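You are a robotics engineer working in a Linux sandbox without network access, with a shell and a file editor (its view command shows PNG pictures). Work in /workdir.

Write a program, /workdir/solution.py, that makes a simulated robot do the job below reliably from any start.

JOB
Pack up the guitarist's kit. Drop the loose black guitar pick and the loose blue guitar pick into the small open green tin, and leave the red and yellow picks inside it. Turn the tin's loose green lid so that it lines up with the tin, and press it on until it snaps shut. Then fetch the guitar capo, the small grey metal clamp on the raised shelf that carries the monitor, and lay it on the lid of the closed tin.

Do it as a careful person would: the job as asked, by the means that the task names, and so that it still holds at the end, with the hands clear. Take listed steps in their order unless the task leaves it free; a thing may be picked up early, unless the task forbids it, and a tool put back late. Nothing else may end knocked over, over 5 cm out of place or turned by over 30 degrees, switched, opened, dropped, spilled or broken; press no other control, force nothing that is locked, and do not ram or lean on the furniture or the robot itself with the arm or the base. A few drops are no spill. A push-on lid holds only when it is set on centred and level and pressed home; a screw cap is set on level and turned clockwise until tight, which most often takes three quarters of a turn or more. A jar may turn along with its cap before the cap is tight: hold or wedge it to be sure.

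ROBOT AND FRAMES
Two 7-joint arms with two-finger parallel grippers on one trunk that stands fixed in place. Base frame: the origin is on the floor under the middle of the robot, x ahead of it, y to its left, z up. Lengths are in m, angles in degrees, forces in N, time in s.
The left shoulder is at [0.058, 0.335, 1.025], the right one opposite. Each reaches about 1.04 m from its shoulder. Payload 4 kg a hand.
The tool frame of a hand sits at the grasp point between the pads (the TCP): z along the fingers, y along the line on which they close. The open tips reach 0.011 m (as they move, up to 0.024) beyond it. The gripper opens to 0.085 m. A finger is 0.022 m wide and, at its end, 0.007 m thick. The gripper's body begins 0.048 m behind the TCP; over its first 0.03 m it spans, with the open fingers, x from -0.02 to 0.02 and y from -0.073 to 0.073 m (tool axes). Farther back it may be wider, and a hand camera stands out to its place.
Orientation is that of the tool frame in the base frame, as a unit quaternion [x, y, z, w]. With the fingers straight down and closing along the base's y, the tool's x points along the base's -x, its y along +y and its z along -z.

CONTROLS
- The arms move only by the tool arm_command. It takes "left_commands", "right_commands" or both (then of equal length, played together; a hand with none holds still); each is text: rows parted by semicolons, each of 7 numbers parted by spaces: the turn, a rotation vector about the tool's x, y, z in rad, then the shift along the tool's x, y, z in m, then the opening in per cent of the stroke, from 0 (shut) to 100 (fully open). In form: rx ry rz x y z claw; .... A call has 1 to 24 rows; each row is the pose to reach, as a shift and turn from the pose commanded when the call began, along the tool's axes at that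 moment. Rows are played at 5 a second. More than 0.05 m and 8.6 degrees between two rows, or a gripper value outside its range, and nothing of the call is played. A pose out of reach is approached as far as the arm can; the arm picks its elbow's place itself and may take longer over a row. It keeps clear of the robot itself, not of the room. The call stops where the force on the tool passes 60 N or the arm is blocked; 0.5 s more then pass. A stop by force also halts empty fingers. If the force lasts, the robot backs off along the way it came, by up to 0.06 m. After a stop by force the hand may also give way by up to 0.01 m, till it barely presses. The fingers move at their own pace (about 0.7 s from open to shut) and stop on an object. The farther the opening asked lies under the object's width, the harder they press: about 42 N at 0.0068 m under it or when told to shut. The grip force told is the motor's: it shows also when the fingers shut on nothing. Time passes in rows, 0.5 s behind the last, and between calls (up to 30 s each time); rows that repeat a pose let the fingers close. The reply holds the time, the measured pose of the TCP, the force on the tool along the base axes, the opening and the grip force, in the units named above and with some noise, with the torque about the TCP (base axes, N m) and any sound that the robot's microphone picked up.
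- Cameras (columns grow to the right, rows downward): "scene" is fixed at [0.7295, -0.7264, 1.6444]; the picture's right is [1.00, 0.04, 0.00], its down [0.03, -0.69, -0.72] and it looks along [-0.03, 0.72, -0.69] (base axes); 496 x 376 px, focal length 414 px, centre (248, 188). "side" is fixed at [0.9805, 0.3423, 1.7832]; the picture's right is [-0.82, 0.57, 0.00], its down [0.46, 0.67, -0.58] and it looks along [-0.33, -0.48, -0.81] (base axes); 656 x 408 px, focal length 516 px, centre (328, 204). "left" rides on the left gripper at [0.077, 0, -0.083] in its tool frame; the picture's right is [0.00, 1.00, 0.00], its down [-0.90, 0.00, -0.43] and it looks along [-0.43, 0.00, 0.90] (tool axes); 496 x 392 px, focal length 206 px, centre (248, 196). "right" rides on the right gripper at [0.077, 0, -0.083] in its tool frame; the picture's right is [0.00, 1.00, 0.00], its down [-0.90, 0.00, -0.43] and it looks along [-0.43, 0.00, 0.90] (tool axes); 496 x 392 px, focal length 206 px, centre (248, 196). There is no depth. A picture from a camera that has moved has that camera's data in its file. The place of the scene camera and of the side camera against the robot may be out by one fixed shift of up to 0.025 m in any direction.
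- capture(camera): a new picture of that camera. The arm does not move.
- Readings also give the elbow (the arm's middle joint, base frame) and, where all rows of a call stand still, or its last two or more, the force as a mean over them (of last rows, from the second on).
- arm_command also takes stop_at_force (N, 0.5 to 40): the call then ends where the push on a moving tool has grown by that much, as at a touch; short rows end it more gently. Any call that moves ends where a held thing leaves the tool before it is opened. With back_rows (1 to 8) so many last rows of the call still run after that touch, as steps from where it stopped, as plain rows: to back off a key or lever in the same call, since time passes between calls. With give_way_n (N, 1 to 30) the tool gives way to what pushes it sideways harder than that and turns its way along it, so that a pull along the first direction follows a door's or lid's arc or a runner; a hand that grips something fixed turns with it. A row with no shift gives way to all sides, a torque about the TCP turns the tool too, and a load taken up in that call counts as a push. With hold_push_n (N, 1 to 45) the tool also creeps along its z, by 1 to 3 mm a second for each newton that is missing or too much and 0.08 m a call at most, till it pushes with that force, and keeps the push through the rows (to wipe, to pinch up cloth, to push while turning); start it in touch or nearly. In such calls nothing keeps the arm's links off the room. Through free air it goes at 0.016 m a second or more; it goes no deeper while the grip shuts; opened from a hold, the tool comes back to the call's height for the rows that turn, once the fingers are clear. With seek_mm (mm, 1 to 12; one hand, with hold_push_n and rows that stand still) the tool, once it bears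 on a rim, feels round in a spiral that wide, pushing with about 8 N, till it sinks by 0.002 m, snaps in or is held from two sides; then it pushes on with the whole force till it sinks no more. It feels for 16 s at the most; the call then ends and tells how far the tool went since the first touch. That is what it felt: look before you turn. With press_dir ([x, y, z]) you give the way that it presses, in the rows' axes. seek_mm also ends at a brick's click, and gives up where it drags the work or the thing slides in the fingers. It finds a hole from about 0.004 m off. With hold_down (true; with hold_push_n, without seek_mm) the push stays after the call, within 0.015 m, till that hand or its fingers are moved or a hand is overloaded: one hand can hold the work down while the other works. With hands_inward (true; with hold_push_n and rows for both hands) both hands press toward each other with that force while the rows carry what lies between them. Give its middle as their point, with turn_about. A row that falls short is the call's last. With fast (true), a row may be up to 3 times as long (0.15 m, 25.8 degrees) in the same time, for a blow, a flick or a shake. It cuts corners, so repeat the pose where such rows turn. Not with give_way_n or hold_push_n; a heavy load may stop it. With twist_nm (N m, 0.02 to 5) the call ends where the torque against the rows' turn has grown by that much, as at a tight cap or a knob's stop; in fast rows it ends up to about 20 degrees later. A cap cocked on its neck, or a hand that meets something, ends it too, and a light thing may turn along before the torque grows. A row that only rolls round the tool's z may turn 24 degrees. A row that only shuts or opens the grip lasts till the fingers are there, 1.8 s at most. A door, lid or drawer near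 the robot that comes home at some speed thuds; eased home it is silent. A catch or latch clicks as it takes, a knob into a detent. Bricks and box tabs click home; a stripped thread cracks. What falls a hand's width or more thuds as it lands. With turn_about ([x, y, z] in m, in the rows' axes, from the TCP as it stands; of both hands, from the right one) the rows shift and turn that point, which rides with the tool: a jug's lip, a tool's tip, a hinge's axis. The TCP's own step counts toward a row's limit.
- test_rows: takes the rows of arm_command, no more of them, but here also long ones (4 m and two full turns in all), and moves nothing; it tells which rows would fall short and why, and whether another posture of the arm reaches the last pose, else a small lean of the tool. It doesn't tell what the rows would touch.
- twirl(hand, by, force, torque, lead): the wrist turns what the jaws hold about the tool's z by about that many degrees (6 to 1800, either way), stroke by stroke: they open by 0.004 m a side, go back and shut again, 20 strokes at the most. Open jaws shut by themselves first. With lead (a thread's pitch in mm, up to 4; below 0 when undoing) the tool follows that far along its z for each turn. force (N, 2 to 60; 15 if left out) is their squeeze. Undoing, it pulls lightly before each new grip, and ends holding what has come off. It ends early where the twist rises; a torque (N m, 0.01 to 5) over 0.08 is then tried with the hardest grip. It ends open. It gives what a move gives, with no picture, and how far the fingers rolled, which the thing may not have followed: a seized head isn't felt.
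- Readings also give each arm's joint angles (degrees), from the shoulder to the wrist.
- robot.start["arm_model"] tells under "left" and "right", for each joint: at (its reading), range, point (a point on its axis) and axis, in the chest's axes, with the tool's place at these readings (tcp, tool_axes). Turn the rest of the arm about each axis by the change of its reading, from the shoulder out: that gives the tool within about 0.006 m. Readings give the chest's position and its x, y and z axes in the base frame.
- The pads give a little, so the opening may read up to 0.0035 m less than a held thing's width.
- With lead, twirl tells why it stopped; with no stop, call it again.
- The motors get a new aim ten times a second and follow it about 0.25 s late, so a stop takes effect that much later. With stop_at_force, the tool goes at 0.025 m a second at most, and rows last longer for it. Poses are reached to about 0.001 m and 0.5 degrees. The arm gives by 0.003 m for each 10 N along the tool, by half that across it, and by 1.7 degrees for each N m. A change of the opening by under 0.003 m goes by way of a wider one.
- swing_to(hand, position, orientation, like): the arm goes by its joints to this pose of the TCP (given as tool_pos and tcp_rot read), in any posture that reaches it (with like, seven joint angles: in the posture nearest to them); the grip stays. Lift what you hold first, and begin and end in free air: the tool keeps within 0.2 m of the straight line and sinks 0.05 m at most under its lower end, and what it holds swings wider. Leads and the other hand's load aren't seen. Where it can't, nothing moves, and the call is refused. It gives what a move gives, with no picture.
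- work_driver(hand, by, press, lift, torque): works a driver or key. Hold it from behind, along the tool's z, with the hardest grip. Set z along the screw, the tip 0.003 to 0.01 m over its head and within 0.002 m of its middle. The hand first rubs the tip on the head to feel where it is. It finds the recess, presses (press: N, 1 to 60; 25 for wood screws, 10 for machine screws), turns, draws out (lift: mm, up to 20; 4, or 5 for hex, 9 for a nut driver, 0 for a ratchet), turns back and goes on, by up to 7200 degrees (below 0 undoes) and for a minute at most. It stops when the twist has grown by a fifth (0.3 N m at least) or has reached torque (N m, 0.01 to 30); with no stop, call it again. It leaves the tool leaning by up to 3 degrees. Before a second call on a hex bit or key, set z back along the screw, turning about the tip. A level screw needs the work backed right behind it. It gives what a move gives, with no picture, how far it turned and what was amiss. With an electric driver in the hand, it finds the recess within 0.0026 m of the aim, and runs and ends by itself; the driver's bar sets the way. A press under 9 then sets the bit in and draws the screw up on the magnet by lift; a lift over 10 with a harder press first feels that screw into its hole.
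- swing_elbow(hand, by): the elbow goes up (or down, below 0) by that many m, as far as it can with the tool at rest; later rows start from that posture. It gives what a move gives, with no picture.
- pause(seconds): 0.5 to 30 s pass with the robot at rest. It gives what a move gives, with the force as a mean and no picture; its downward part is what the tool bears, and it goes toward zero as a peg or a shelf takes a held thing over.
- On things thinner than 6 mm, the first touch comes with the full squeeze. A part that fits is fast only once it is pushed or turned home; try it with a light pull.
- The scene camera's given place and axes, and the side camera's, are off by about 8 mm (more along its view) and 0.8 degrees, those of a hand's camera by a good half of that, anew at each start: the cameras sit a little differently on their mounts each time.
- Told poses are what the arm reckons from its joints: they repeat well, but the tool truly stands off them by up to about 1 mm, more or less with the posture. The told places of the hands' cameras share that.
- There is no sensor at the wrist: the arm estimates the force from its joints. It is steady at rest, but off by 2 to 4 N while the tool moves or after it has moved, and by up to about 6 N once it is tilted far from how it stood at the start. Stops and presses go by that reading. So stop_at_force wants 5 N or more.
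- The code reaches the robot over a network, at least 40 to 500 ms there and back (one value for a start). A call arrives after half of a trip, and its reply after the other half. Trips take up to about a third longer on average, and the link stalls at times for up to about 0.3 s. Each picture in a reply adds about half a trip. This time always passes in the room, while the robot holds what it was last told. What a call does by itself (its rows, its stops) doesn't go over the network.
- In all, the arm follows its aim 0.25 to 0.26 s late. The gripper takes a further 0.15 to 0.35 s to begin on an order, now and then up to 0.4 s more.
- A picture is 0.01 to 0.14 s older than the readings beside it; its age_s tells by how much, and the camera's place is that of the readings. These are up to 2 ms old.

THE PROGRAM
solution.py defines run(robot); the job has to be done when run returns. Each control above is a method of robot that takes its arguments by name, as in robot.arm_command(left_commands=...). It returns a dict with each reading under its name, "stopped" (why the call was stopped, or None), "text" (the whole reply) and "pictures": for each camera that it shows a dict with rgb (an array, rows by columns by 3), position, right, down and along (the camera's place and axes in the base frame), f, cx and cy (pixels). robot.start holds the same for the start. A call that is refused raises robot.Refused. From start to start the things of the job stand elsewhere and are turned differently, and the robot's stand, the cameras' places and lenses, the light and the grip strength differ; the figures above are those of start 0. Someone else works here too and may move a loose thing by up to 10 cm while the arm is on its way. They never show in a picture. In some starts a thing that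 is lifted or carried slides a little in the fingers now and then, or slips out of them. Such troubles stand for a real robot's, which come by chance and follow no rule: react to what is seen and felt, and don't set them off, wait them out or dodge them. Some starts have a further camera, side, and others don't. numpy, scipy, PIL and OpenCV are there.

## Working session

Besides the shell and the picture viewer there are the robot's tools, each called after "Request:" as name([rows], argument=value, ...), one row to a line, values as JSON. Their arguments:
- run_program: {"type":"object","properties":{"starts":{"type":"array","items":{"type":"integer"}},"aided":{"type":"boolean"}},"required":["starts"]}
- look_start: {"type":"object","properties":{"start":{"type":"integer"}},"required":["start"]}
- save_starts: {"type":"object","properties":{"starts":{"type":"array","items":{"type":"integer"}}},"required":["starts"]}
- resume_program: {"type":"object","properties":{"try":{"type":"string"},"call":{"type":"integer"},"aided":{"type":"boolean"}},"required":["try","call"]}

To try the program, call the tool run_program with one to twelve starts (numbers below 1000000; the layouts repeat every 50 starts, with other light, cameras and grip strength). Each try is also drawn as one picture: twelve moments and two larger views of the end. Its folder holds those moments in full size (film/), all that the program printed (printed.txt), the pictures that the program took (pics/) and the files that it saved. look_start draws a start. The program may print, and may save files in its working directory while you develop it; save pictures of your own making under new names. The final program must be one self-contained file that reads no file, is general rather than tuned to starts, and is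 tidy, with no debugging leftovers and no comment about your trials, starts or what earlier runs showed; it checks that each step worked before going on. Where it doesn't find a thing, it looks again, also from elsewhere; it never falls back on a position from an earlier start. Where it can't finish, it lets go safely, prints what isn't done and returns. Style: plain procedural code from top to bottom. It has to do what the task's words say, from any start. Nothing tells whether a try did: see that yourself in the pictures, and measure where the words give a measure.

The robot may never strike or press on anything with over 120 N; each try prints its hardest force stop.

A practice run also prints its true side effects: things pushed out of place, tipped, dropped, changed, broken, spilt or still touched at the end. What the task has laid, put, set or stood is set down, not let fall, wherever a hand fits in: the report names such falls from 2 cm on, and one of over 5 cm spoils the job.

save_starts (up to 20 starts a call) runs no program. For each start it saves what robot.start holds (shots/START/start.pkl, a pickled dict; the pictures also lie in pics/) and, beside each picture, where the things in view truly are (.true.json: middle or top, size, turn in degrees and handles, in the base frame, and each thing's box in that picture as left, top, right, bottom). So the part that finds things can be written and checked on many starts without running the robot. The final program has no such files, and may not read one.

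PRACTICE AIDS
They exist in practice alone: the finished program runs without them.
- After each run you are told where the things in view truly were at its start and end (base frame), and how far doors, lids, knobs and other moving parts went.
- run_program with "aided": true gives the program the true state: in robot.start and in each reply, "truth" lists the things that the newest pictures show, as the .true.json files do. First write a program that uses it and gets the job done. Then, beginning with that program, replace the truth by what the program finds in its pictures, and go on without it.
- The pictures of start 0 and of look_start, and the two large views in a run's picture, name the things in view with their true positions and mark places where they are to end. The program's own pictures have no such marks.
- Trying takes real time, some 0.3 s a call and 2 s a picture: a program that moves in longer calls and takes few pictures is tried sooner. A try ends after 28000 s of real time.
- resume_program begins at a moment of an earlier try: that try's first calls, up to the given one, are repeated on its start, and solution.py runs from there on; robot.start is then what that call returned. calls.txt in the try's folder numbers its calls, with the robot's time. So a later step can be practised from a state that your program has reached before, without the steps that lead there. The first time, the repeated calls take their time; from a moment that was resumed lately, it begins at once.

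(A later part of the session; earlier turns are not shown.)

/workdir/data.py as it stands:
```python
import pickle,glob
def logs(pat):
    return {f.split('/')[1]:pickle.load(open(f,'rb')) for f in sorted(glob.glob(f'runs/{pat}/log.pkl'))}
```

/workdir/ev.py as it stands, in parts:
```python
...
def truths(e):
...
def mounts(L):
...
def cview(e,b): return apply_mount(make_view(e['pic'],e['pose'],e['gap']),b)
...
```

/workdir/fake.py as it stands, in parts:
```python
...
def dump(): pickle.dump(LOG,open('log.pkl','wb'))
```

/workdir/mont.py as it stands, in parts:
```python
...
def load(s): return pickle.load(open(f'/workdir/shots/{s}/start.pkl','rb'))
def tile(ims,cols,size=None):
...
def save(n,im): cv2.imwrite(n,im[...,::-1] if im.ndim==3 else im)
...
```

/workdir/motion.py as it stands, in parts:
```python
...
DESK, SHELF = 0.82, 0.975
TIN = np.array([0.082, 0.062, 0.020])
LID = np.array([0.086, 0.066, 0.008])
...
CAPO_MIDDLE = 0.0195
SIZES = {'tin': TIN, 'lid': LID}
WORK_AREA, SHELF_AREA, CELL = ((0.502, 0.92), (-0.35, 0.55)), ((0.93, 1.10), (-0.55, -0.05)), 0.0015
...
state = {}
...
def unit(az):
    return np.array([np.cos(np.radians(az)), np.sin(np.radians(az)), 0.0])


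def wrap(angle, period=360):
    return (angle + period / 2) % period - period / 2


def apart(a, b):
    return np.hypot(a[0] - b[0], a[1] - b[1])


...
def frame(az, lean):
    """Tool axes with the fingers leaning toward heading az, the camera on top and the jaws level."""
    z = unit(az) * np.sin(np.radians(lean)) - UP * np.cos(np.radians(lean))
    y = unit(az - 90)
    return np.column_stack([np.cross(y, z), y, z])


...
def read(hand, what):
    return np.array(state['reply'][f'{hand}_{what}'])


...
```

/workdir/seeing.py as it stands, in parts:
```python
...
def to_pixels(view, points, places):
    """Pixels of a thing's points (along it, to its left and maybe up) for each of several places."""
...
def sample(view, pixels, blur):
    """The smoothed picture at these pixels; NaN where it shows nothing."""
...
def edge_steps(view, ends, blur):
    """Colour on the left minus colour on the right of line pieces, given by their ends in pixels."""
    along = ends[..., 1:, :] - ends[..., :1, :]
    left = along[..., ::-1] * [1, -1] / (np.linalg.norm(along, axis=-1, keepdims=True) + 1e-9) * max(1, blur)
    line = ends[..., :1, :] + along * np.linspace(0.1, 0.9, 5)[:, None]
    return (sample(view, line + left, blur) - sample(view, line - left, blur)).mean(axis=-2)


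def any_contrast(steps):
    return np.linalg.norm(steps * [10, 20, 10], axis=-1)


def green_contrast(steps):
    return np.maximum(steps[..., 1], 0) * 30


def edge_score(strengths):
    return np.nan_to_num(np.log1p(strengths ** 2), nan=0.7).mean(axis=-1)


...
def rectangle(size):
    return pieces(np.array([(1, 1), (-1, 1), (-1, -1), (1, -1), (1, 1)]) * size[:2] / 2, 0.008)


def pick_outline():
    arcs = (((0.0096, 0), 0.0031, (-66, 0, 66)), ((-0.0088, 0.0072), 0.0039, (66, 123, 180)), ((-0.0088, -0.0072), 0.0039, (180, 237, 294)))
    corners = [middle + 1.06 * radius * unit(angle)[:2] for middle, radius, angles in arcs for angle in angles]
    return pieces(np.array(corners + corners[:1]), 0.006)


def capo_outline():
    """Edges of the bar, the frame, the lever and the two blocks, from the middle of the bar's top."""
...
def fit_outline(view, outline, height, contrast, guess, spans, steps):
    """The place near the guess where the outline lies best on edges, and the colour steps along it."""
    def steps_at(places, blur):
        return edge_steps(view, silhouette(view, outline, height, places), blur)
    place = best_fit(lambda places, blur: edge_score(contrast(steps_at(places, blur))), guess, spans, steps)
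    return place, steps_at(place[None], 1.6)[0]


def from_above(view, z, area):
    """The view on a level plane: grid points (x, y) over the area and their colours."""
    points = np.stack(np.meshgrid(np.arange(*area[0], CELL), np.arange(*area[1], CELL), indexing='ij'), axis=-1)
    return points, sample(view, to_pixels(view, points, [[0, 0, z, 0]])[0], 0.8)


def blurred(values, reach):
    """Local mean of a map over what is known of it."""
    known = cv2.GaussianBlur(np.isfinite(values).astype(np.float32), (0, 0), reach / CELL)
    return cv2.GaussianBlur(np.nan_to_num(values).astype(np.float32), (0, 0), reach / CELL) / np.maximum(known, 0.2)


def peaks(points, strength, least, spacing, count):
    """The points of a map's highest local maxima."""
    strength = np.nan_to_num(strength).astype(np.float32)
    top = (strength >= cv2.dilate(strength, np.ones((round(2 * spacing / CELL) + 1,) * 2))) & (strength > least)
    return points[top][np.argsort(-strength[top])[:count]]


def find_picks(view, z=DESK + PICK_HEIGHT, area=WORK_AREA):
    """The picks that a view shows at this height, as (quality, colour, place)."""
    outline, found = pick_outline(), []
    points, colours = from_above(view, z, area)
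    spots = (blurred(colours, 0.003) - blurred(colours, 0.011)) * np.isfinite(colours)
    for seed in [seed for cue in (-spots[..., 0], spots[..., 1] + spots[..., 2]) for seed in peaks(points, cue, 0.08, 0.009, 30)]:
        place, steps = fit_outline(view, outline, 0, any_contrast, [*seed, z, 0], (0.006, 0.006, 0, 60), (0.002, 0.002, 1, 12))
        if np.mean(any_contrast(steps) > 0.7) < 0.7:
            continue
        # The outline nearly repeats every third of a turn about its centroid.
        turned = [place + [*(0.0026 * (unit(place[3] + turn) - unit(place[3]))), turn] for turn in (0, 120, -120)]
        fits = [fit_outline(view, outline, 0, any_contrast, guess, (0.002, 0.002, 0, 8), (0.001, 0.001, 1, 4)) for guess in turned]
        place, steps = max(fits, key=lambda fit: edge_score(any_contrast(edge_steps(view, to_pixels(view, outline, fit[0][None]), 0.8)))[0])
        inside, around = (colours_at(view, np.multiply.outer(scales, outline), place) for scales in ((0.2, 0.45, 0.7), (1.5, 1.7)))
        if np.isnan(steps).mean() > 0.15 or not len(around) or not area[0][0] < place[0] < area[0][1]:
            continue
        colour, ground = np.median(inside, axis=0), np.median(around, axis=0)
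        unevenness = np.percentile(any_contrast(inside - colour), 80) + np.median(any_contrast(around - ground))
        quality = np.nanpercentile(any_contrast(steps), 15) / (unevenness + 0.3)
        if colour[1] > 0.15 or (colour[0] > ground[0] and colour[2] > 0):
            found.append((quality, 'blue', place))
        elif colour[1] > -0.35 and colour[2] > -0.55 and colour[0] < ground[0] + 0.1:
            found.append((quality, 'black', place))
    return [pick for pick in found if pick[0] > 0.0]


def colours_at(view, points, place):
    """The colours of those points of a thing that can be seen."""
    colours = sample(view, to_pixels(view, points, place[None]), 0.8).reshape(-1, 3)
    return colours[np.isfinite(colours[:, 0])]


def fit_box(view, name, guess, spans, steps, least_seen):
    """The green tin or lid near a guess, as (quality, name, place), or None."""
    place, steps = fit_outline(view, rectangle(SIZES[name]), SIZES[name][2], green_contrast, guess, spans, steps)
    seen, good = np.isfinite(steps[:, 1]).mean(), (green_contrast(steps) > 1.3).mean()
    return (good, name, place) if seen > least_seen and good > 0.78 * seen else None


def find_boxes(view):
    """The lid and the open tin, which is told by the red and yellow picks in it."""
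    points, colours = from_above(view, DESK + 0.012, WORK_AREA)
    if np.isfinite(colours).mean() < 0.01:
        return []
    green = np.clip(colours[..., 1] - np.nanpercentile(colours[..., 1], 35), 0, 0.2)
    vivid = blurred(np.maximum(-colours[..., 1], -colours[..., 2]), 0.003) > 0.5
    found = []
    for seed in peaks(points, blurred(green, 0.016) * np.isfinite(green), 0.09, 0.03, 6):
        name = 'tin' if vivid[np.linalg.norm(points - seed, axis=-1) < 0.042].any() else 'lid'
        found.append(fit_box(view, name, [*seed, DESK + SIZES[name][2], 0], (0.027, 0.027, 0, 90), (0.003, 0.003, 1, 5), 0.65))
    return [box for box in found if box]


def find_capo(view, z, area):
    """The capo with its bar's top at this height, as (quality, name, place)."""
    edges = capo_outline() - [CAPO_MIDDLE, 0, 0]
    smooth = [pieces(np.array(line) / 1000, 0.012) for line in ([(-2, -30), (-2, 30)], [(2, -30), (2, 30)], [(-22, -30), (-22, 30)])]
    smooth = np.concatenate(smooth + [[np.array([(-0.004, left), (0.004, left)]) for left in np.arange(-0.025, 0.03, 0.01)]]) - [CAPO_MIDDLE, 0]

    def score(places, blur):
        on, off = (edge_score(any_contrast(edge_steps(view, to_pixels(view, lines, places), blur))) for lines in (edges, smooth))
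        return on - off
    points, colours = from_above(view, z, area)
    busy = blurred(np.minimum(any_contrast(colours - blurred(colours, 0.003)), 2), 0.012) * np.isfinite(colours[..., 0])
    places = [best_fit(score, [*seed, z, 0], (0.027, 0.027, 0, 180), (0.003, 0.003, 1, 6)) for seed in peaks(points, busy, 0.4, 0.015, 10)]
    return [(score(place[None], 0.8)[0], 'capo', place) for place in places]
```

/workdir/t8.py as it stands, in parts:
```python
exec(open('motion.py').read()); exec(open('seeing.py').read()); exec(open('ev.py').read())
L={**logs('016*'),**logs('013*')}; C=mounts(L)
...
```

View /workdir/v/a.png

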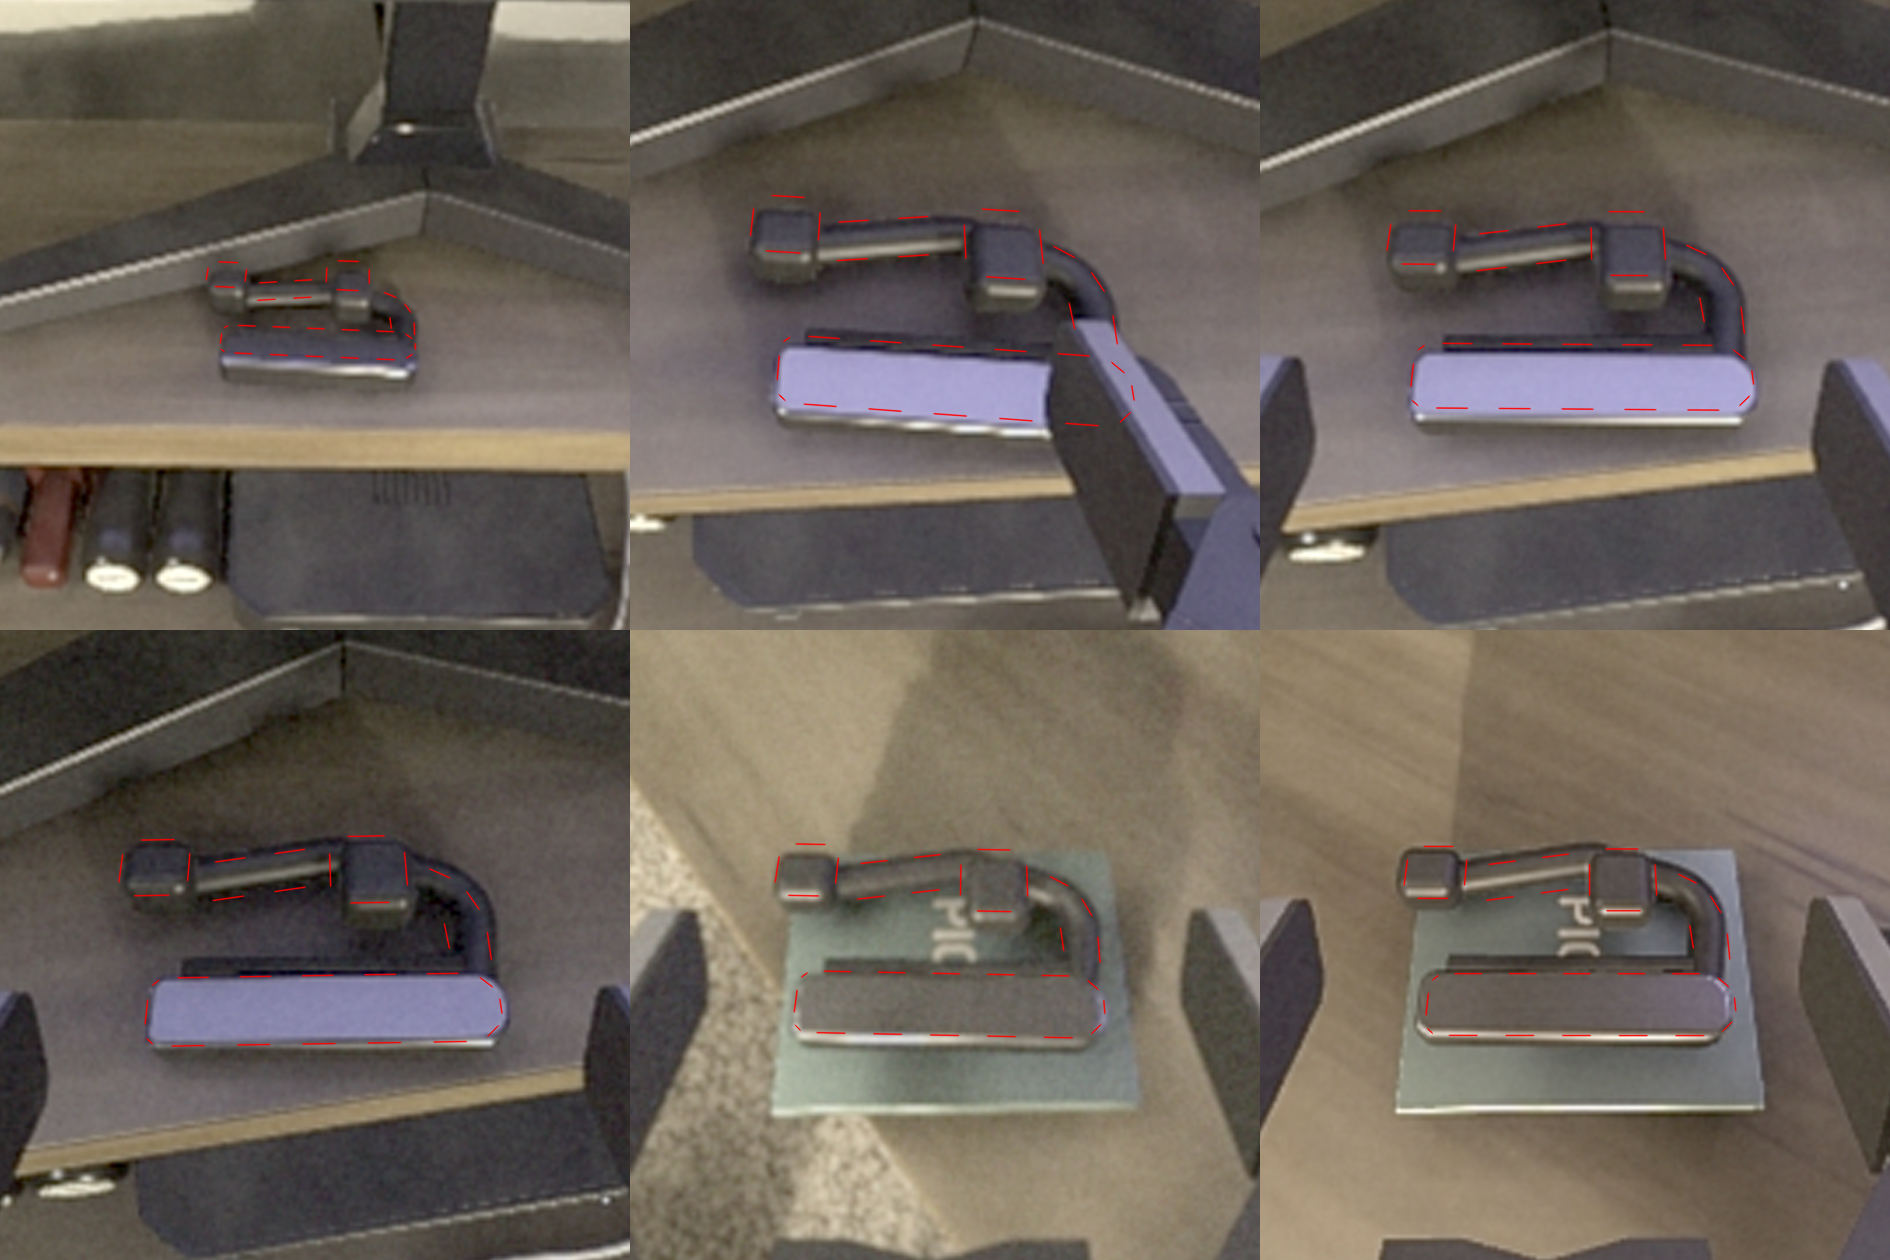

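```bash
cd /workdir; python3 - <<'E'
s=open('seeing.py').read()
s=s.replace('''    """The points of a map's highest local maxima."""''','''    """What a grid holds at the highest local maxima of a map."""''')
a=s.index('def find_capo')
s=s[:a]+'''def outline_guesses(view, outline, z, area):
    """Places where an outline lies on edges, out of a whole area and all headings."""
    points, colours = from_above(view, z, area)
    slope_x, slope_y = np.gradient(cv2.GaussianBlur(colours, (0, 0), 0.7), axis=(0, 1))
    edges = [np.log1p(np.minimum(any_contrast(2 * (slope_y * x - slope_x * y)), 3) ** 2) for x, y, _ in map(unit, range(0, 180, 10))]
    edges = [np.pad(cv2.GaussianBlur(np.nan_to_num(edge, nan=0.7).astype(np.float32), (0, 0), 0.8), 45) for edge in edges]
    rows, columns = points.shape[:2]
    totals = np.zeros((72, rows, columns), np.float32)
    for turn, total in enumerate(totals):
        for a, b in outline[..., :2] @ np.array([unit(5 * turn)[:2], unit(5 * turn + 90)[:2]]):
            row, column = np.round((a + b) / 2 / CELL).astype(int) + 45
            total += edges[round(np.degrees(np.arctan2(*(b - a)[::-1])) / 10) % 18][row:row + rows, column:column + columns]
    places = np.dstack([points, np.full((rows, columns), z), 5 * totals.argmax(axis=0)])
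    return peaks(places, totals.max(axis=0), len(outline), 0.008, 40)


def find_capo(view, z, area):
    """The capo with its bar's top at this height, as (quality, name, place)."""
    outline, found = capo_outline() - [CAPO_MIDDLE, 0, 0], []
    bar = np.stack(np.meshgrid(np.linspace(-0.003, 0.003, 3) - CAPO_MIDDLE, np.linspace(-0.028, 0.028, 15)), axis=-1)
    for guess in outline_guesses(view, outline, z, area):
        place, steps = fit_outline(view, outline, 0, any_contrast, guess, (0.004, 0.004, 0, 4), (0.002, 0.002, 1, 2))
        colours = colours_at(view, bar, place)
        if len(colours)<20: continue
        st=any_contrast(edge_steps(view, to_pixels(view, outline, place[None]), 0.8))
        found.append((edge_score(st)[0], edge_score(np.minimum(st,3))[0],np.percentile(any_contrast(colours-np.median(colours,axis=0)),85),np.median(colours,axis=0),place))
    return found
'''
open('seeing.py','w').write(s)
E
cat > t10.py <<'E'
exec(open('motion.py').read()); exec(open('seeing.py').read()); exec(open('ev.py').read())
import warnings; warnings.simplefilter('ignore')
L={**logs('016*'),**logs('013*')}; C=mounts(L)
t0=time.time();n=0;R=[]
for k,l in L.items():
    for i,e in enumerate(l):
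        if e['tag'] not in('shelf','capo hover','capo laid'): continue
        v=cview(e,C[k,e['hand']]); T=truths(e); n+=1; t=T['capo']
        F=find_capo(v,t[2]+0.004,WORK_AREA if e['tag']=='capo laid' else SHELF_AREA)
        tr=[apart(f[-1],t)<0.006 and abs(wrap(f[-1][3]-t[3]-90))<6 for f in F]
        R+= [(a,k,e['tag'],*f,apart(f[-1],t),wrap(f[-1][3]-t[3]-90)) for a,f in zip(tr,F)]
        if not any(tr): print('MISS',k,e['tag'])
print((time.time()-t0)/n); pickle.dump(R,open('rows.pkl','wb'))
q=lambda r:r[4]-0.25*r[5]
def show(r): print(r[1][4:],r[2],'q %.2f full %.2f cap %.2f rough %.2f'%(q(r),*r[3:6]),r[6],r[7][:2],'%.0f %.0f'%(r[8]*1000,r[9]))
for r in sorted([r for r in R if r[0]],key=q)[:10]: show(r)
print()
for r in sorted([r for r in R if not r[0]],key=q)[::-1][:16]: show(r)
E
python3 t10.py
```

```text
0.3157580400768079
start13 capo laid q 0.99 full 2.10 cap 1.74 rough 2.97 [ 3.83 -0.05  0.  ] [0.83 0.  ] 2 0
start82 capo laid q 1.10 full 2.32 cap 1.89 rough 3.16 [ 3.66 -0.1  -0.01] [0.78 0.12] 3 0
start53 capo laid q 1.11 full 3.22 cap 2.11 rough 4.01 [ 4.5  -0.09  0.3 ] [ 0.75 -0.06] 2 -1
start26 capo laid q 1.14 full 2.15 cap 1.65 rough 2.05 [ 3.69 -0.05 -0.09] [0.7  0.02] 3 -0
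start2 capo laid q 1.16 full 2.51 cap 1.75 rough 2.33 [ 3.82 -0.09 -0.05] [0.83 0.11] 3 0
start61 capo laid q 1.16 full 2.36 cap 1.68 rough 2.05 [ 4.07 -0.05 -0.06] [0.71 0.07] 2 1
start57 capo laid q 1.18 full 2.12 cap 1.74 rough 2.23 [ 4.05 -0.13 -0.07] [0.67 0.06] 1 -1
start71 capo laid q 1.23 full 2.08 cap 1.62 rough 1.55 [ 4.04 -0.08 -0.11] [0.74 0.08] 3 -1
start66 capo laid q 1.34 full 1.77 cap 1.60 rough 1.05 [ 4.15 -0.07 -0.12] [0.54 0.06] 2 -0
start13 shelf q 1.40 full 2.24 cap 1.75 rough 1.39 [ 3.69 -0.03  0.23] [ 0.99 -0.36] 4 -2

start0 capo laid q 1.52 full 2.27 cap 1.69 rough 0.69 [ 4.08 -0.22 -0.47] [0.88 0.37] 426 -83
start2 capo hover q 1.29 full 2.31 cap 1.41 rough 0.50 [ 4.81 -0.06  0.38] [ 0.95 -0.31] 39 -180
start66 capo hover q 1.27 full 1.97 cap 1.42 rough 0.60 [ 5.01 -0.05  0.33] [ 0.95 -0.31] 40 180
start53 capo hover q 1.27 full 2.30 cap 1.36 rough 0.35 [ 4.78 -0.07  0.36] [ 0.95 -0.36] 39 -179
start57 capo hover q 1.26 full 2.16 cap 1.41 rough 0.58 [ 4.98 -0.1   0.32] [ 0.95 -0.26] 39 180
start86 capo hover q 1.25 full 2.15 cap 1.35 rough 0.39 [ 4.87 -0.1   0.33] [ 0.95 -0.26] 40 179
start0 capo hover q 1.25 full 2.32 cap 1.39 rough 0.55 [ 4.66 -0.05  0.39] [ 0.95 -0.31] 40 -180
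start13 capo hover q 1.24 full 1.95 cap 1.35 rough 0.44 [ 4.8  -0.02  0.38] [ 0.95 -0.36] 40 179
start61 capo hover q 1.23 full 2.20 cap 1.33 rough 0.42 [ 4.96 -0.03  0.35] [ 0.95 -0.31] 40 180
start82 capo hover q 1.22 full 2.12 cap 1.37 rough 0.61 [ 4.45 -0.07  0.37] [ 0.95 -0.26] 40 179
start0 capo laid q 1.22 full 2.23 cap 1.74 rough 2.10 [ 3.11 -0.11 -0.39] [0.9  0.25] 378 -28
start77 capo hover q 1.21 full 2.08 cap 1.34 rough 0.51 [ 5.08 -0.04  0.33] [ 0.95 -0.31] 40 -180
start66 capo laid q 1.20 full 2.06 cap 1.70 rough 1.99 [ 3.55 -0.13 -0.41] [0.88 0.18] 369 -46
start53 shelf q 1.18 full 2.05 cap 1.73 rough 2.18 [ 3.83 -0.13 -0.18] [ 0.98 -0.36] 13 0
start0 capo laid q 1.17 full 2.09 cap 1.72 rough 2.17 [ 3.01 -0.14 -0.34] [0.9  0.29] 397 -28
start66 capo laid q 1.17 full 1.80 cap 1.32 rough 0.60 [ 4.96 -0.19 -0.51] [0.88 0.36] 461 -98
```

```bash
cd /workdir; cat > t11.py <<'E'
import pickle,numpy as np
R=pickle.load(open('rows.pkl','rb'))
for w in(0,0.05,0.1,0.15):
    G={}
    for r in R:
        if r[6][2]<-0.2 or not -0.2<r[6][1]<0.03: continue
        G.setdefault((r[1],r[2]),[]).append((r[4]-w*r[5],r[0],r[8]))
    out={}
    for (k,t),g in G.items():
        a=max([x[0] for x in g if x[1]],default=0); b=max([x[0] for x in g if x[2]>0.02],default=0)
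        out.setdefault(t,[]).append((a,b))
    print(w,{t:('min true %.2f max false %.2f min margin %.2f'%(min(a for a,b in v),max(b for a,b in v),min(a-b for a,b in v))) for t,v in out.items()})
E
python3 t11.py; cat > t12.py <<'E'
exec(open('motion.py').read()); exec(open('seeing.py').read()); exec(open('ev.py').read())
L={**logs('016*'),**logs('013*')}; C=mounts(L)
ims=[]
for k,i in(('016_start66',2),('013_start0',5),('013_start2',8),('016_start71',4),('016_start82',6),('013_start26',11)):
    e=L[k][i]; v=cview(e,C[k,e['hand']]); print(e['tag'])
    points, colours = from_above(v, DESK + 0.012, WORK_AREA)
    green = np.clip(colours[..., 1] - np.nanpercentile(colours[..., 1], 35), 0, 0.2)
    vivid = blurred(np.maximum(-colours[..., 1], -colours[..., 2]), 0.003)
    print(peaks(points, blurred(green, 0.016) * np.isfinite(green), 0.09, 0.03, 6),truths(e)['tin'],truths(e).get('lid'),find_boxes(v))
    ims.append(gam(e['pic']['rgb']))
save('v/a.png',tile(ims,3))
E
python3 t12.py
```

```text
0 {'shelf': 'min true 1.75 max false 1.66 min margin 0.21', 'capo hover': 'min true 1.86 max false 1.42 min margin 0.43', 'capo laid': 'min true 1.60 max false 1.99 min margin -0.25'}
0.05 {'shelf': 'min true 1.68 max false 1.43 min margin 0.38', 'capo hover': 'min true 1.83 max false 1.39 min margin 0.44', 'capo laid': 'min true 1.54 max false 1.61 min margin 0.04'}
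0.1 {'shelf': 'min true 1.61 max false 1.22 min margin 0.46', 'capo hover': 'min true 1.80 max false 1.36 min margin 0.44', 'capo laid': 'min true 1.44 max false 1.45 min margin 0.26'}
0.15 {'shelf': 'min true 1.54 max false 1.14 min margin 0.51', 'capo hover': 'min true 1.77 max false 1.34 min margin 0.44', 'capo laid': 'min true 1.29 max false 1.30 min margin 0.21'}
survey
[[ 0.59  0.19]
 [ 0.52  0.1 ]
 [ 0.5   0.05]
 [ 0.77 -0.17]] [  0.53   0.06   0.84 141.  ] [0.63 0.2  0.83 0.  ] [(np.float64(0.9166666666666666), 'tin', array([  0.53,   0.05,   0.84, -39.69]))]
dropped black
[[0.61 0.19]
 [0.51 0.11]] [ 0.54  0.09  0.84 94.  ] [0.63 0.2  0.83 0.  ] [(np.float64(1.0), 'lid', array([ 0.63,  0.2 ,  0.83, -0.16]))]
dropped black
[[0.82 0.14]] [ 0.82  0.11  0.84 58.  ] [0.63 0.2  0.83 0.  ] []
pick hover black
[[0.73 0.05]] [  0.73   0.08   0.84 -22.  ] [0.63 0.2  0.83 0.  ] []
dropped black
[[0.64 0.25]
 [0.76 0.15]
 [0.8  0.1 ]] [  0.78   0.12   0.84 112.  ] [0.63 0.25 0.83 0.  ] [(np.float64(0.7777777777777778), 'tin', array([  0.78,   0.12,   0.84, -68.28])), (np.float64(0.7777777777777778), 'tin', array([  0.78,   0.12,   0.84, -68.28]))]
lid hover
[[ 0.62  0.15]
 [ 0.72  0.  ]
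 [ 0.68 -0.01]] [ 0.69  0.02  0.84 17.  ] [0.63 0.15 0.83 0.  ] [(np.float64(1.0), 'lid', array([ 0.63,  0.15,  0.83, -0.47]))]
```

View /workdir/v/a.png

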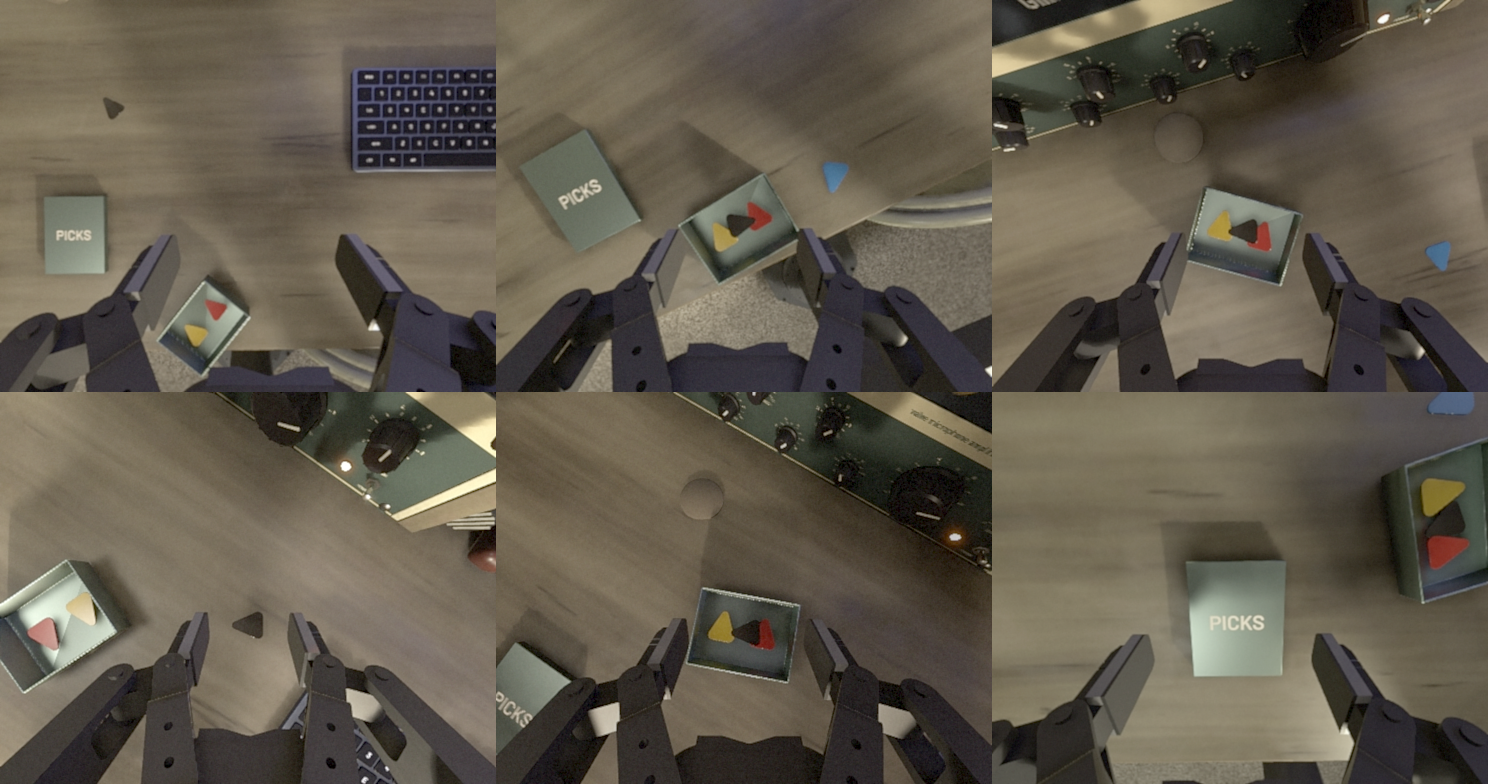

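```bash
cd /workdir; cp job.py job_aided.py; cp motion.py motion_aided.py; python3 - <<'E'
s=open('seeing.py').read()
a=s.index('def find_picks'); b=s.index('def outline_guesses'); c=s.index('def find_capo')
new='''def colours_at(view, points, place):
    """The colours of those points of a thing that can be seen."""
    colours = sample(view, to_pixels(view, points, place[None]), 0.8).reshape(-1, 3)
    return colours[np.isfinite(colours[:, 0])]


def sharp_edges(view, outline, place):
    return any_contrast(edge_steps(view, to_pixels(view, outline, place[None]), 0.8))[0]


def find_picks(view, z, area, least):
    """The black and blue picks that a view shows at this height, as (quality, name, place)."""
    outline, found = pick_outline(), []
    points, colours = from_above(view, z, area)
    spots = (blurred(colours, 0.003) - blurred(colours, 0.011)) * np.isfinite(colours)
    for seed in [seed for cue in (-spots[..., 0], spots[..., 1] + spots[..., 2]) for seed in peaks(points, cue, 0.08, 0.009, 40)]:
        place, steps = fit_outline(view, outline, 0, any_contrast, [*seed, z, 0], (0.006, 0.006, 0, 60), (0.002, 0.002, 1, 12))
        if np.mean(any_contrast(steps) > 0.7) < 0.7:
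            continue
        # The outline nearly repeats every third of a turn about its centroid.
        turned = [place + [*(0.0026 * (unit(place[3] + turn) - unit(place[3]))), turn] for turn in (0, 120, -120)]
        fits = [fit_outline(view, outline, 0, any_contrast, guess, (0.002, 0.002, 0, 8), (0.001, 0.001, 1, 4)) for guess in turned]
        place, steps = max(fits, key=lambda fit: edge_score(sharp_edges(view, outline, fit[0])))
        inside, around = (colours_at(view, np.multiply.outer(scales, outline), place) for scales in ((0.2, 0.45, 0.7), (1.5, 1.7)))
        if np.isnan(steps).mean() > 0.15 or min(len(inside), len(around)) < 10 or not area[0][0] < place[0] < area[0][1]:
            continue
        colour, ground = np.median(inside, axis=0), np.median(around, axis=0)
        unevenness = np.percentile(any_contrast(inside - colour), 80) + np.median(any_contrast(around - ground))
        quality = np.nanpercentile(any_contrast(steps), 15) / (unevenness + 0.3)
        if colour[1] > 0.15 or (colour[0] > ground[0] and colour[2] > 0):
            found.append((quality, 'blue', place))
        elif colour[1] > -0.35 and colour[2] > -0.55 and colour[0] < ground[0] + 0.1:
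            found.append((quality, 'black', place))
    return [pick for pick in found if pick[0] > least]


def fit_box(view, name, guess, spans, steps, least_seen):
    """The green box near a guess, as a list of one (quality, name, place) or of none."""
    place, steps = fit_outline(view, rectangle(SIZES[name]), SIZES[name][2], green_contrast, guess, spans, steps)
    seen, good = np.isfinite(steps[:, 1]).mean(), (green_contrast(steps) > 1.3).mean()
    return [(good, name, place)] if seen > least_seen and good > 0.75 * seen else []


def find_boxes(view):
    """The open tin, told by its red and yellow picks, and the lid or the closed tin."""
    points, colours = from_above(view, DESK + 0.012, WORK_AREA)
    known = np.isfinite(colours[..., 1])
    if known.mean() < 0.01:
        return []
    vivid = blurred(np.maximum(-colours[..., 1], -colours[..., 2]), 0.003) > 0.55
    green = blurred(colours[..., 1], 0.002) > np.percentile(colours[known, 1], 35) + 0.13
    found = []
    for seed in peaks(points, blurred(known & (green | vivid), 0.018), 0.45, 0.03, 6):
        name = 'tin' if (known & vivid)[np.linalg.norm(points - seed, axis=-1) < 0.038].any() else state['cover']
        found += fit_box(view, name, [*seed, DESK + SIZES[name][2], 0], (0.024, 0.024, 0, 90), (0.003, 0.003, 1, 5), 0.65)
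    return found


def find_keyboard(view):
    """The keyboard, a large dark and busy patch, as a list of one (place, size) or of none."""
    points, colours = from_above(view, KEYS, WORK_AREA)
    busy = blurred(abs(colours[..., 0] - blurred(colours[..., 0], 0.004)), 0.008) > 0.13
    keys = busy & (blurred(colours[..., 2], 0.004) > -0.1) & (abs(blurred(colours[..., 1], 0.004) + 0.05) < 0.07)
    _, labels, stats, _ = cv2.connectedComponentsWithStats(cv2.morphologyEx(keys.astype(np.uint8), cv2.MORPH_OPEN, np.ones((21, 21))))
    patches = [points[labels == label] for label in range(1, len(stats)) if stats[label, cv2.CC_STAT_AREA] * CELL ** 2 > 0.008]
    return [(np.array([*(patch.min(axis=0) + patch.max(axis=0)) / 2, KEYS, 0]), np.ptp(patch, axis=0)) for patch in patches[:1]]


'''
capo='''def find_capo(view, z, area):
    """The capo with its bar's top at this height, as (quality, name, place); its heading is from the bar to the frame."""
    outline, found = capo_outline() - [CAPO_MIDDLE, 0, 0], []
    bar = np.stack(np.meshgrid(np.linspace(-0.003, 0.003, 3) - CAPO_MIDDLE, np.linspace(-0.028, 0.028, 15)), axis=-1)
    for guess in outline_guesses(view, outline, z, area):
        place, _ = fit_outline(view, outline, 0, any_contrast, guess, (0.004, 0.004, 0, 4), (0.002, 0.002, 1, 2))
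        colours = colours_at(view, bar, place)
        if len(colours) > 20:
            grey = np.median(colours, axis=0)
            quality = edge_score(np.minimum(sharp_edges(view, outline, place), 3)) - 0.1 * np.percentile(any_contrast(colours - grey), 85)
            if quality > 1.3 and -0.2 < grey[1] < 0.03 and grey[2] > -0.22:
                found.append((quality, 'capo', place))
    return found


def best(found, name):
    """The place of the surest sighting of a thing, or None."""
    sightings = [sighting for sighting in found if sighting[1] == name]
    return max(sightings, key=lambda sighting: sighting[0])[2] if sightings else None
'''
open('seeing.py','w').write(s[:a]+new+s[b:c]+capo)
s=open('motion.py').read()
s=s.replace("SIZES = {'tin': TIN, 'lid': LID}","SIZES = {'tin': TIN, 'lid': LID, 'closed tin': np.array([0.086, 0.066, 0.022]), 'black': (0.024, 0.02), 'blue': (0.024, 0.02)}\nKEYS = DESK + 0.010")
open('motion.py','w').write(s)
E
cat > t9.py <<'E'
exec(open('motion.py').read()); exec(open('seeing.py').read()); exec(open('ev.py').read())
import warnings; warnings.simplefilter('ignore')
L={**logs('016*'),**logs('013*')}; C=mounts(L); state['cover']='lid'
t0=time.time();n=0;tq=[];fq=[]
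for k,l in L.items():
    for i,e in enumerate(l):
        if e['tag'] not in('survey','lid hover','tin centred','dropped black','dropped blue','pick hover black'): continue
        v=cview(e,C[k,e['hand']]); T=truths(e); n+=1
        if e['tag']=='survey':
            K=find_keyboard(v)
            if K: print(k,i,'KB x %.3f %.3f y %.3f %.3f'%(K[0][0][0]-K[0][1][0]/2,K[0][0][0]+K[0][1][0]/2,K[0][0][1]-K[0][1][1]/2,K[0][0][1]+K[0][1][1]/2),T['lid'][1])
        B=find_boxes(v)
        for q,nm,p in B:
            d=apart(p,T[nm]); y=wrap(p[3]-T[nm][3],180)
            if d>0.005 or abs(y)>3: print('OFF',k,i,e['tag'],nm,q,p,d*1000,y)
        for nm in('tin','lid'):
            if nm in T and nm not in[b[1] for b in B]:
                s=np.isfinite(sample(v,to_pixels(v,rectangle(SIZES[nm]),T[nm][None]),1.6)).mean()
                if s>0.75: print('MISS',k,i,e['tag'],nm,s)
print((time.time()-t0)/n,n)
E
python3 t9.py
```

```text
OFF 016_start53 0 survey lid 1.0 [ 0.63  0.15  0.83 -0.16] 5.314797297400784 -0.15625
016_start57 2 KB x 0.697 0.815 y -0.299 -0.056 0.25
016_start61 2 KB x 0.698 0.811 y -0.285 -0.108 0.2
016_start66 2 KB x 0.695 0.811 y -0.275 -0.105 0.2
MISS 016_start66 2 survey tin 0.9722222222222222
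MISS 016_start66 6 dropped black tin 1.0
MISS 016_start66 9 dropped blue tin 1.0
016_start71 2 KB x 0.695 0.812 y -0.294 -0.105 0.2
MISS 016_start71 4 pick hover black tin 0.8055555555555556
016_start77 2 KB x 0.698 0.815 y -0.275 -0.105 0.2
OFF 016_start82 1 survey lid 1.0 [ 0.63  0.25  0.83 -0.62] 5.064910691465067 -0.625
016_start82 2 KB x 0.695 0.812 y -0.285 -0.059 0.25
013_start0 2 KB x 0.695 0.812 y -0.296 -0.104 0.2
013_start2 2 KB x 0.697 0.815 y -0.285 -0.105 0.2
013_start26 2 KB x 0.695 0.811 y -0.284 -0.164 0.15
0.38674484108978846 106
```

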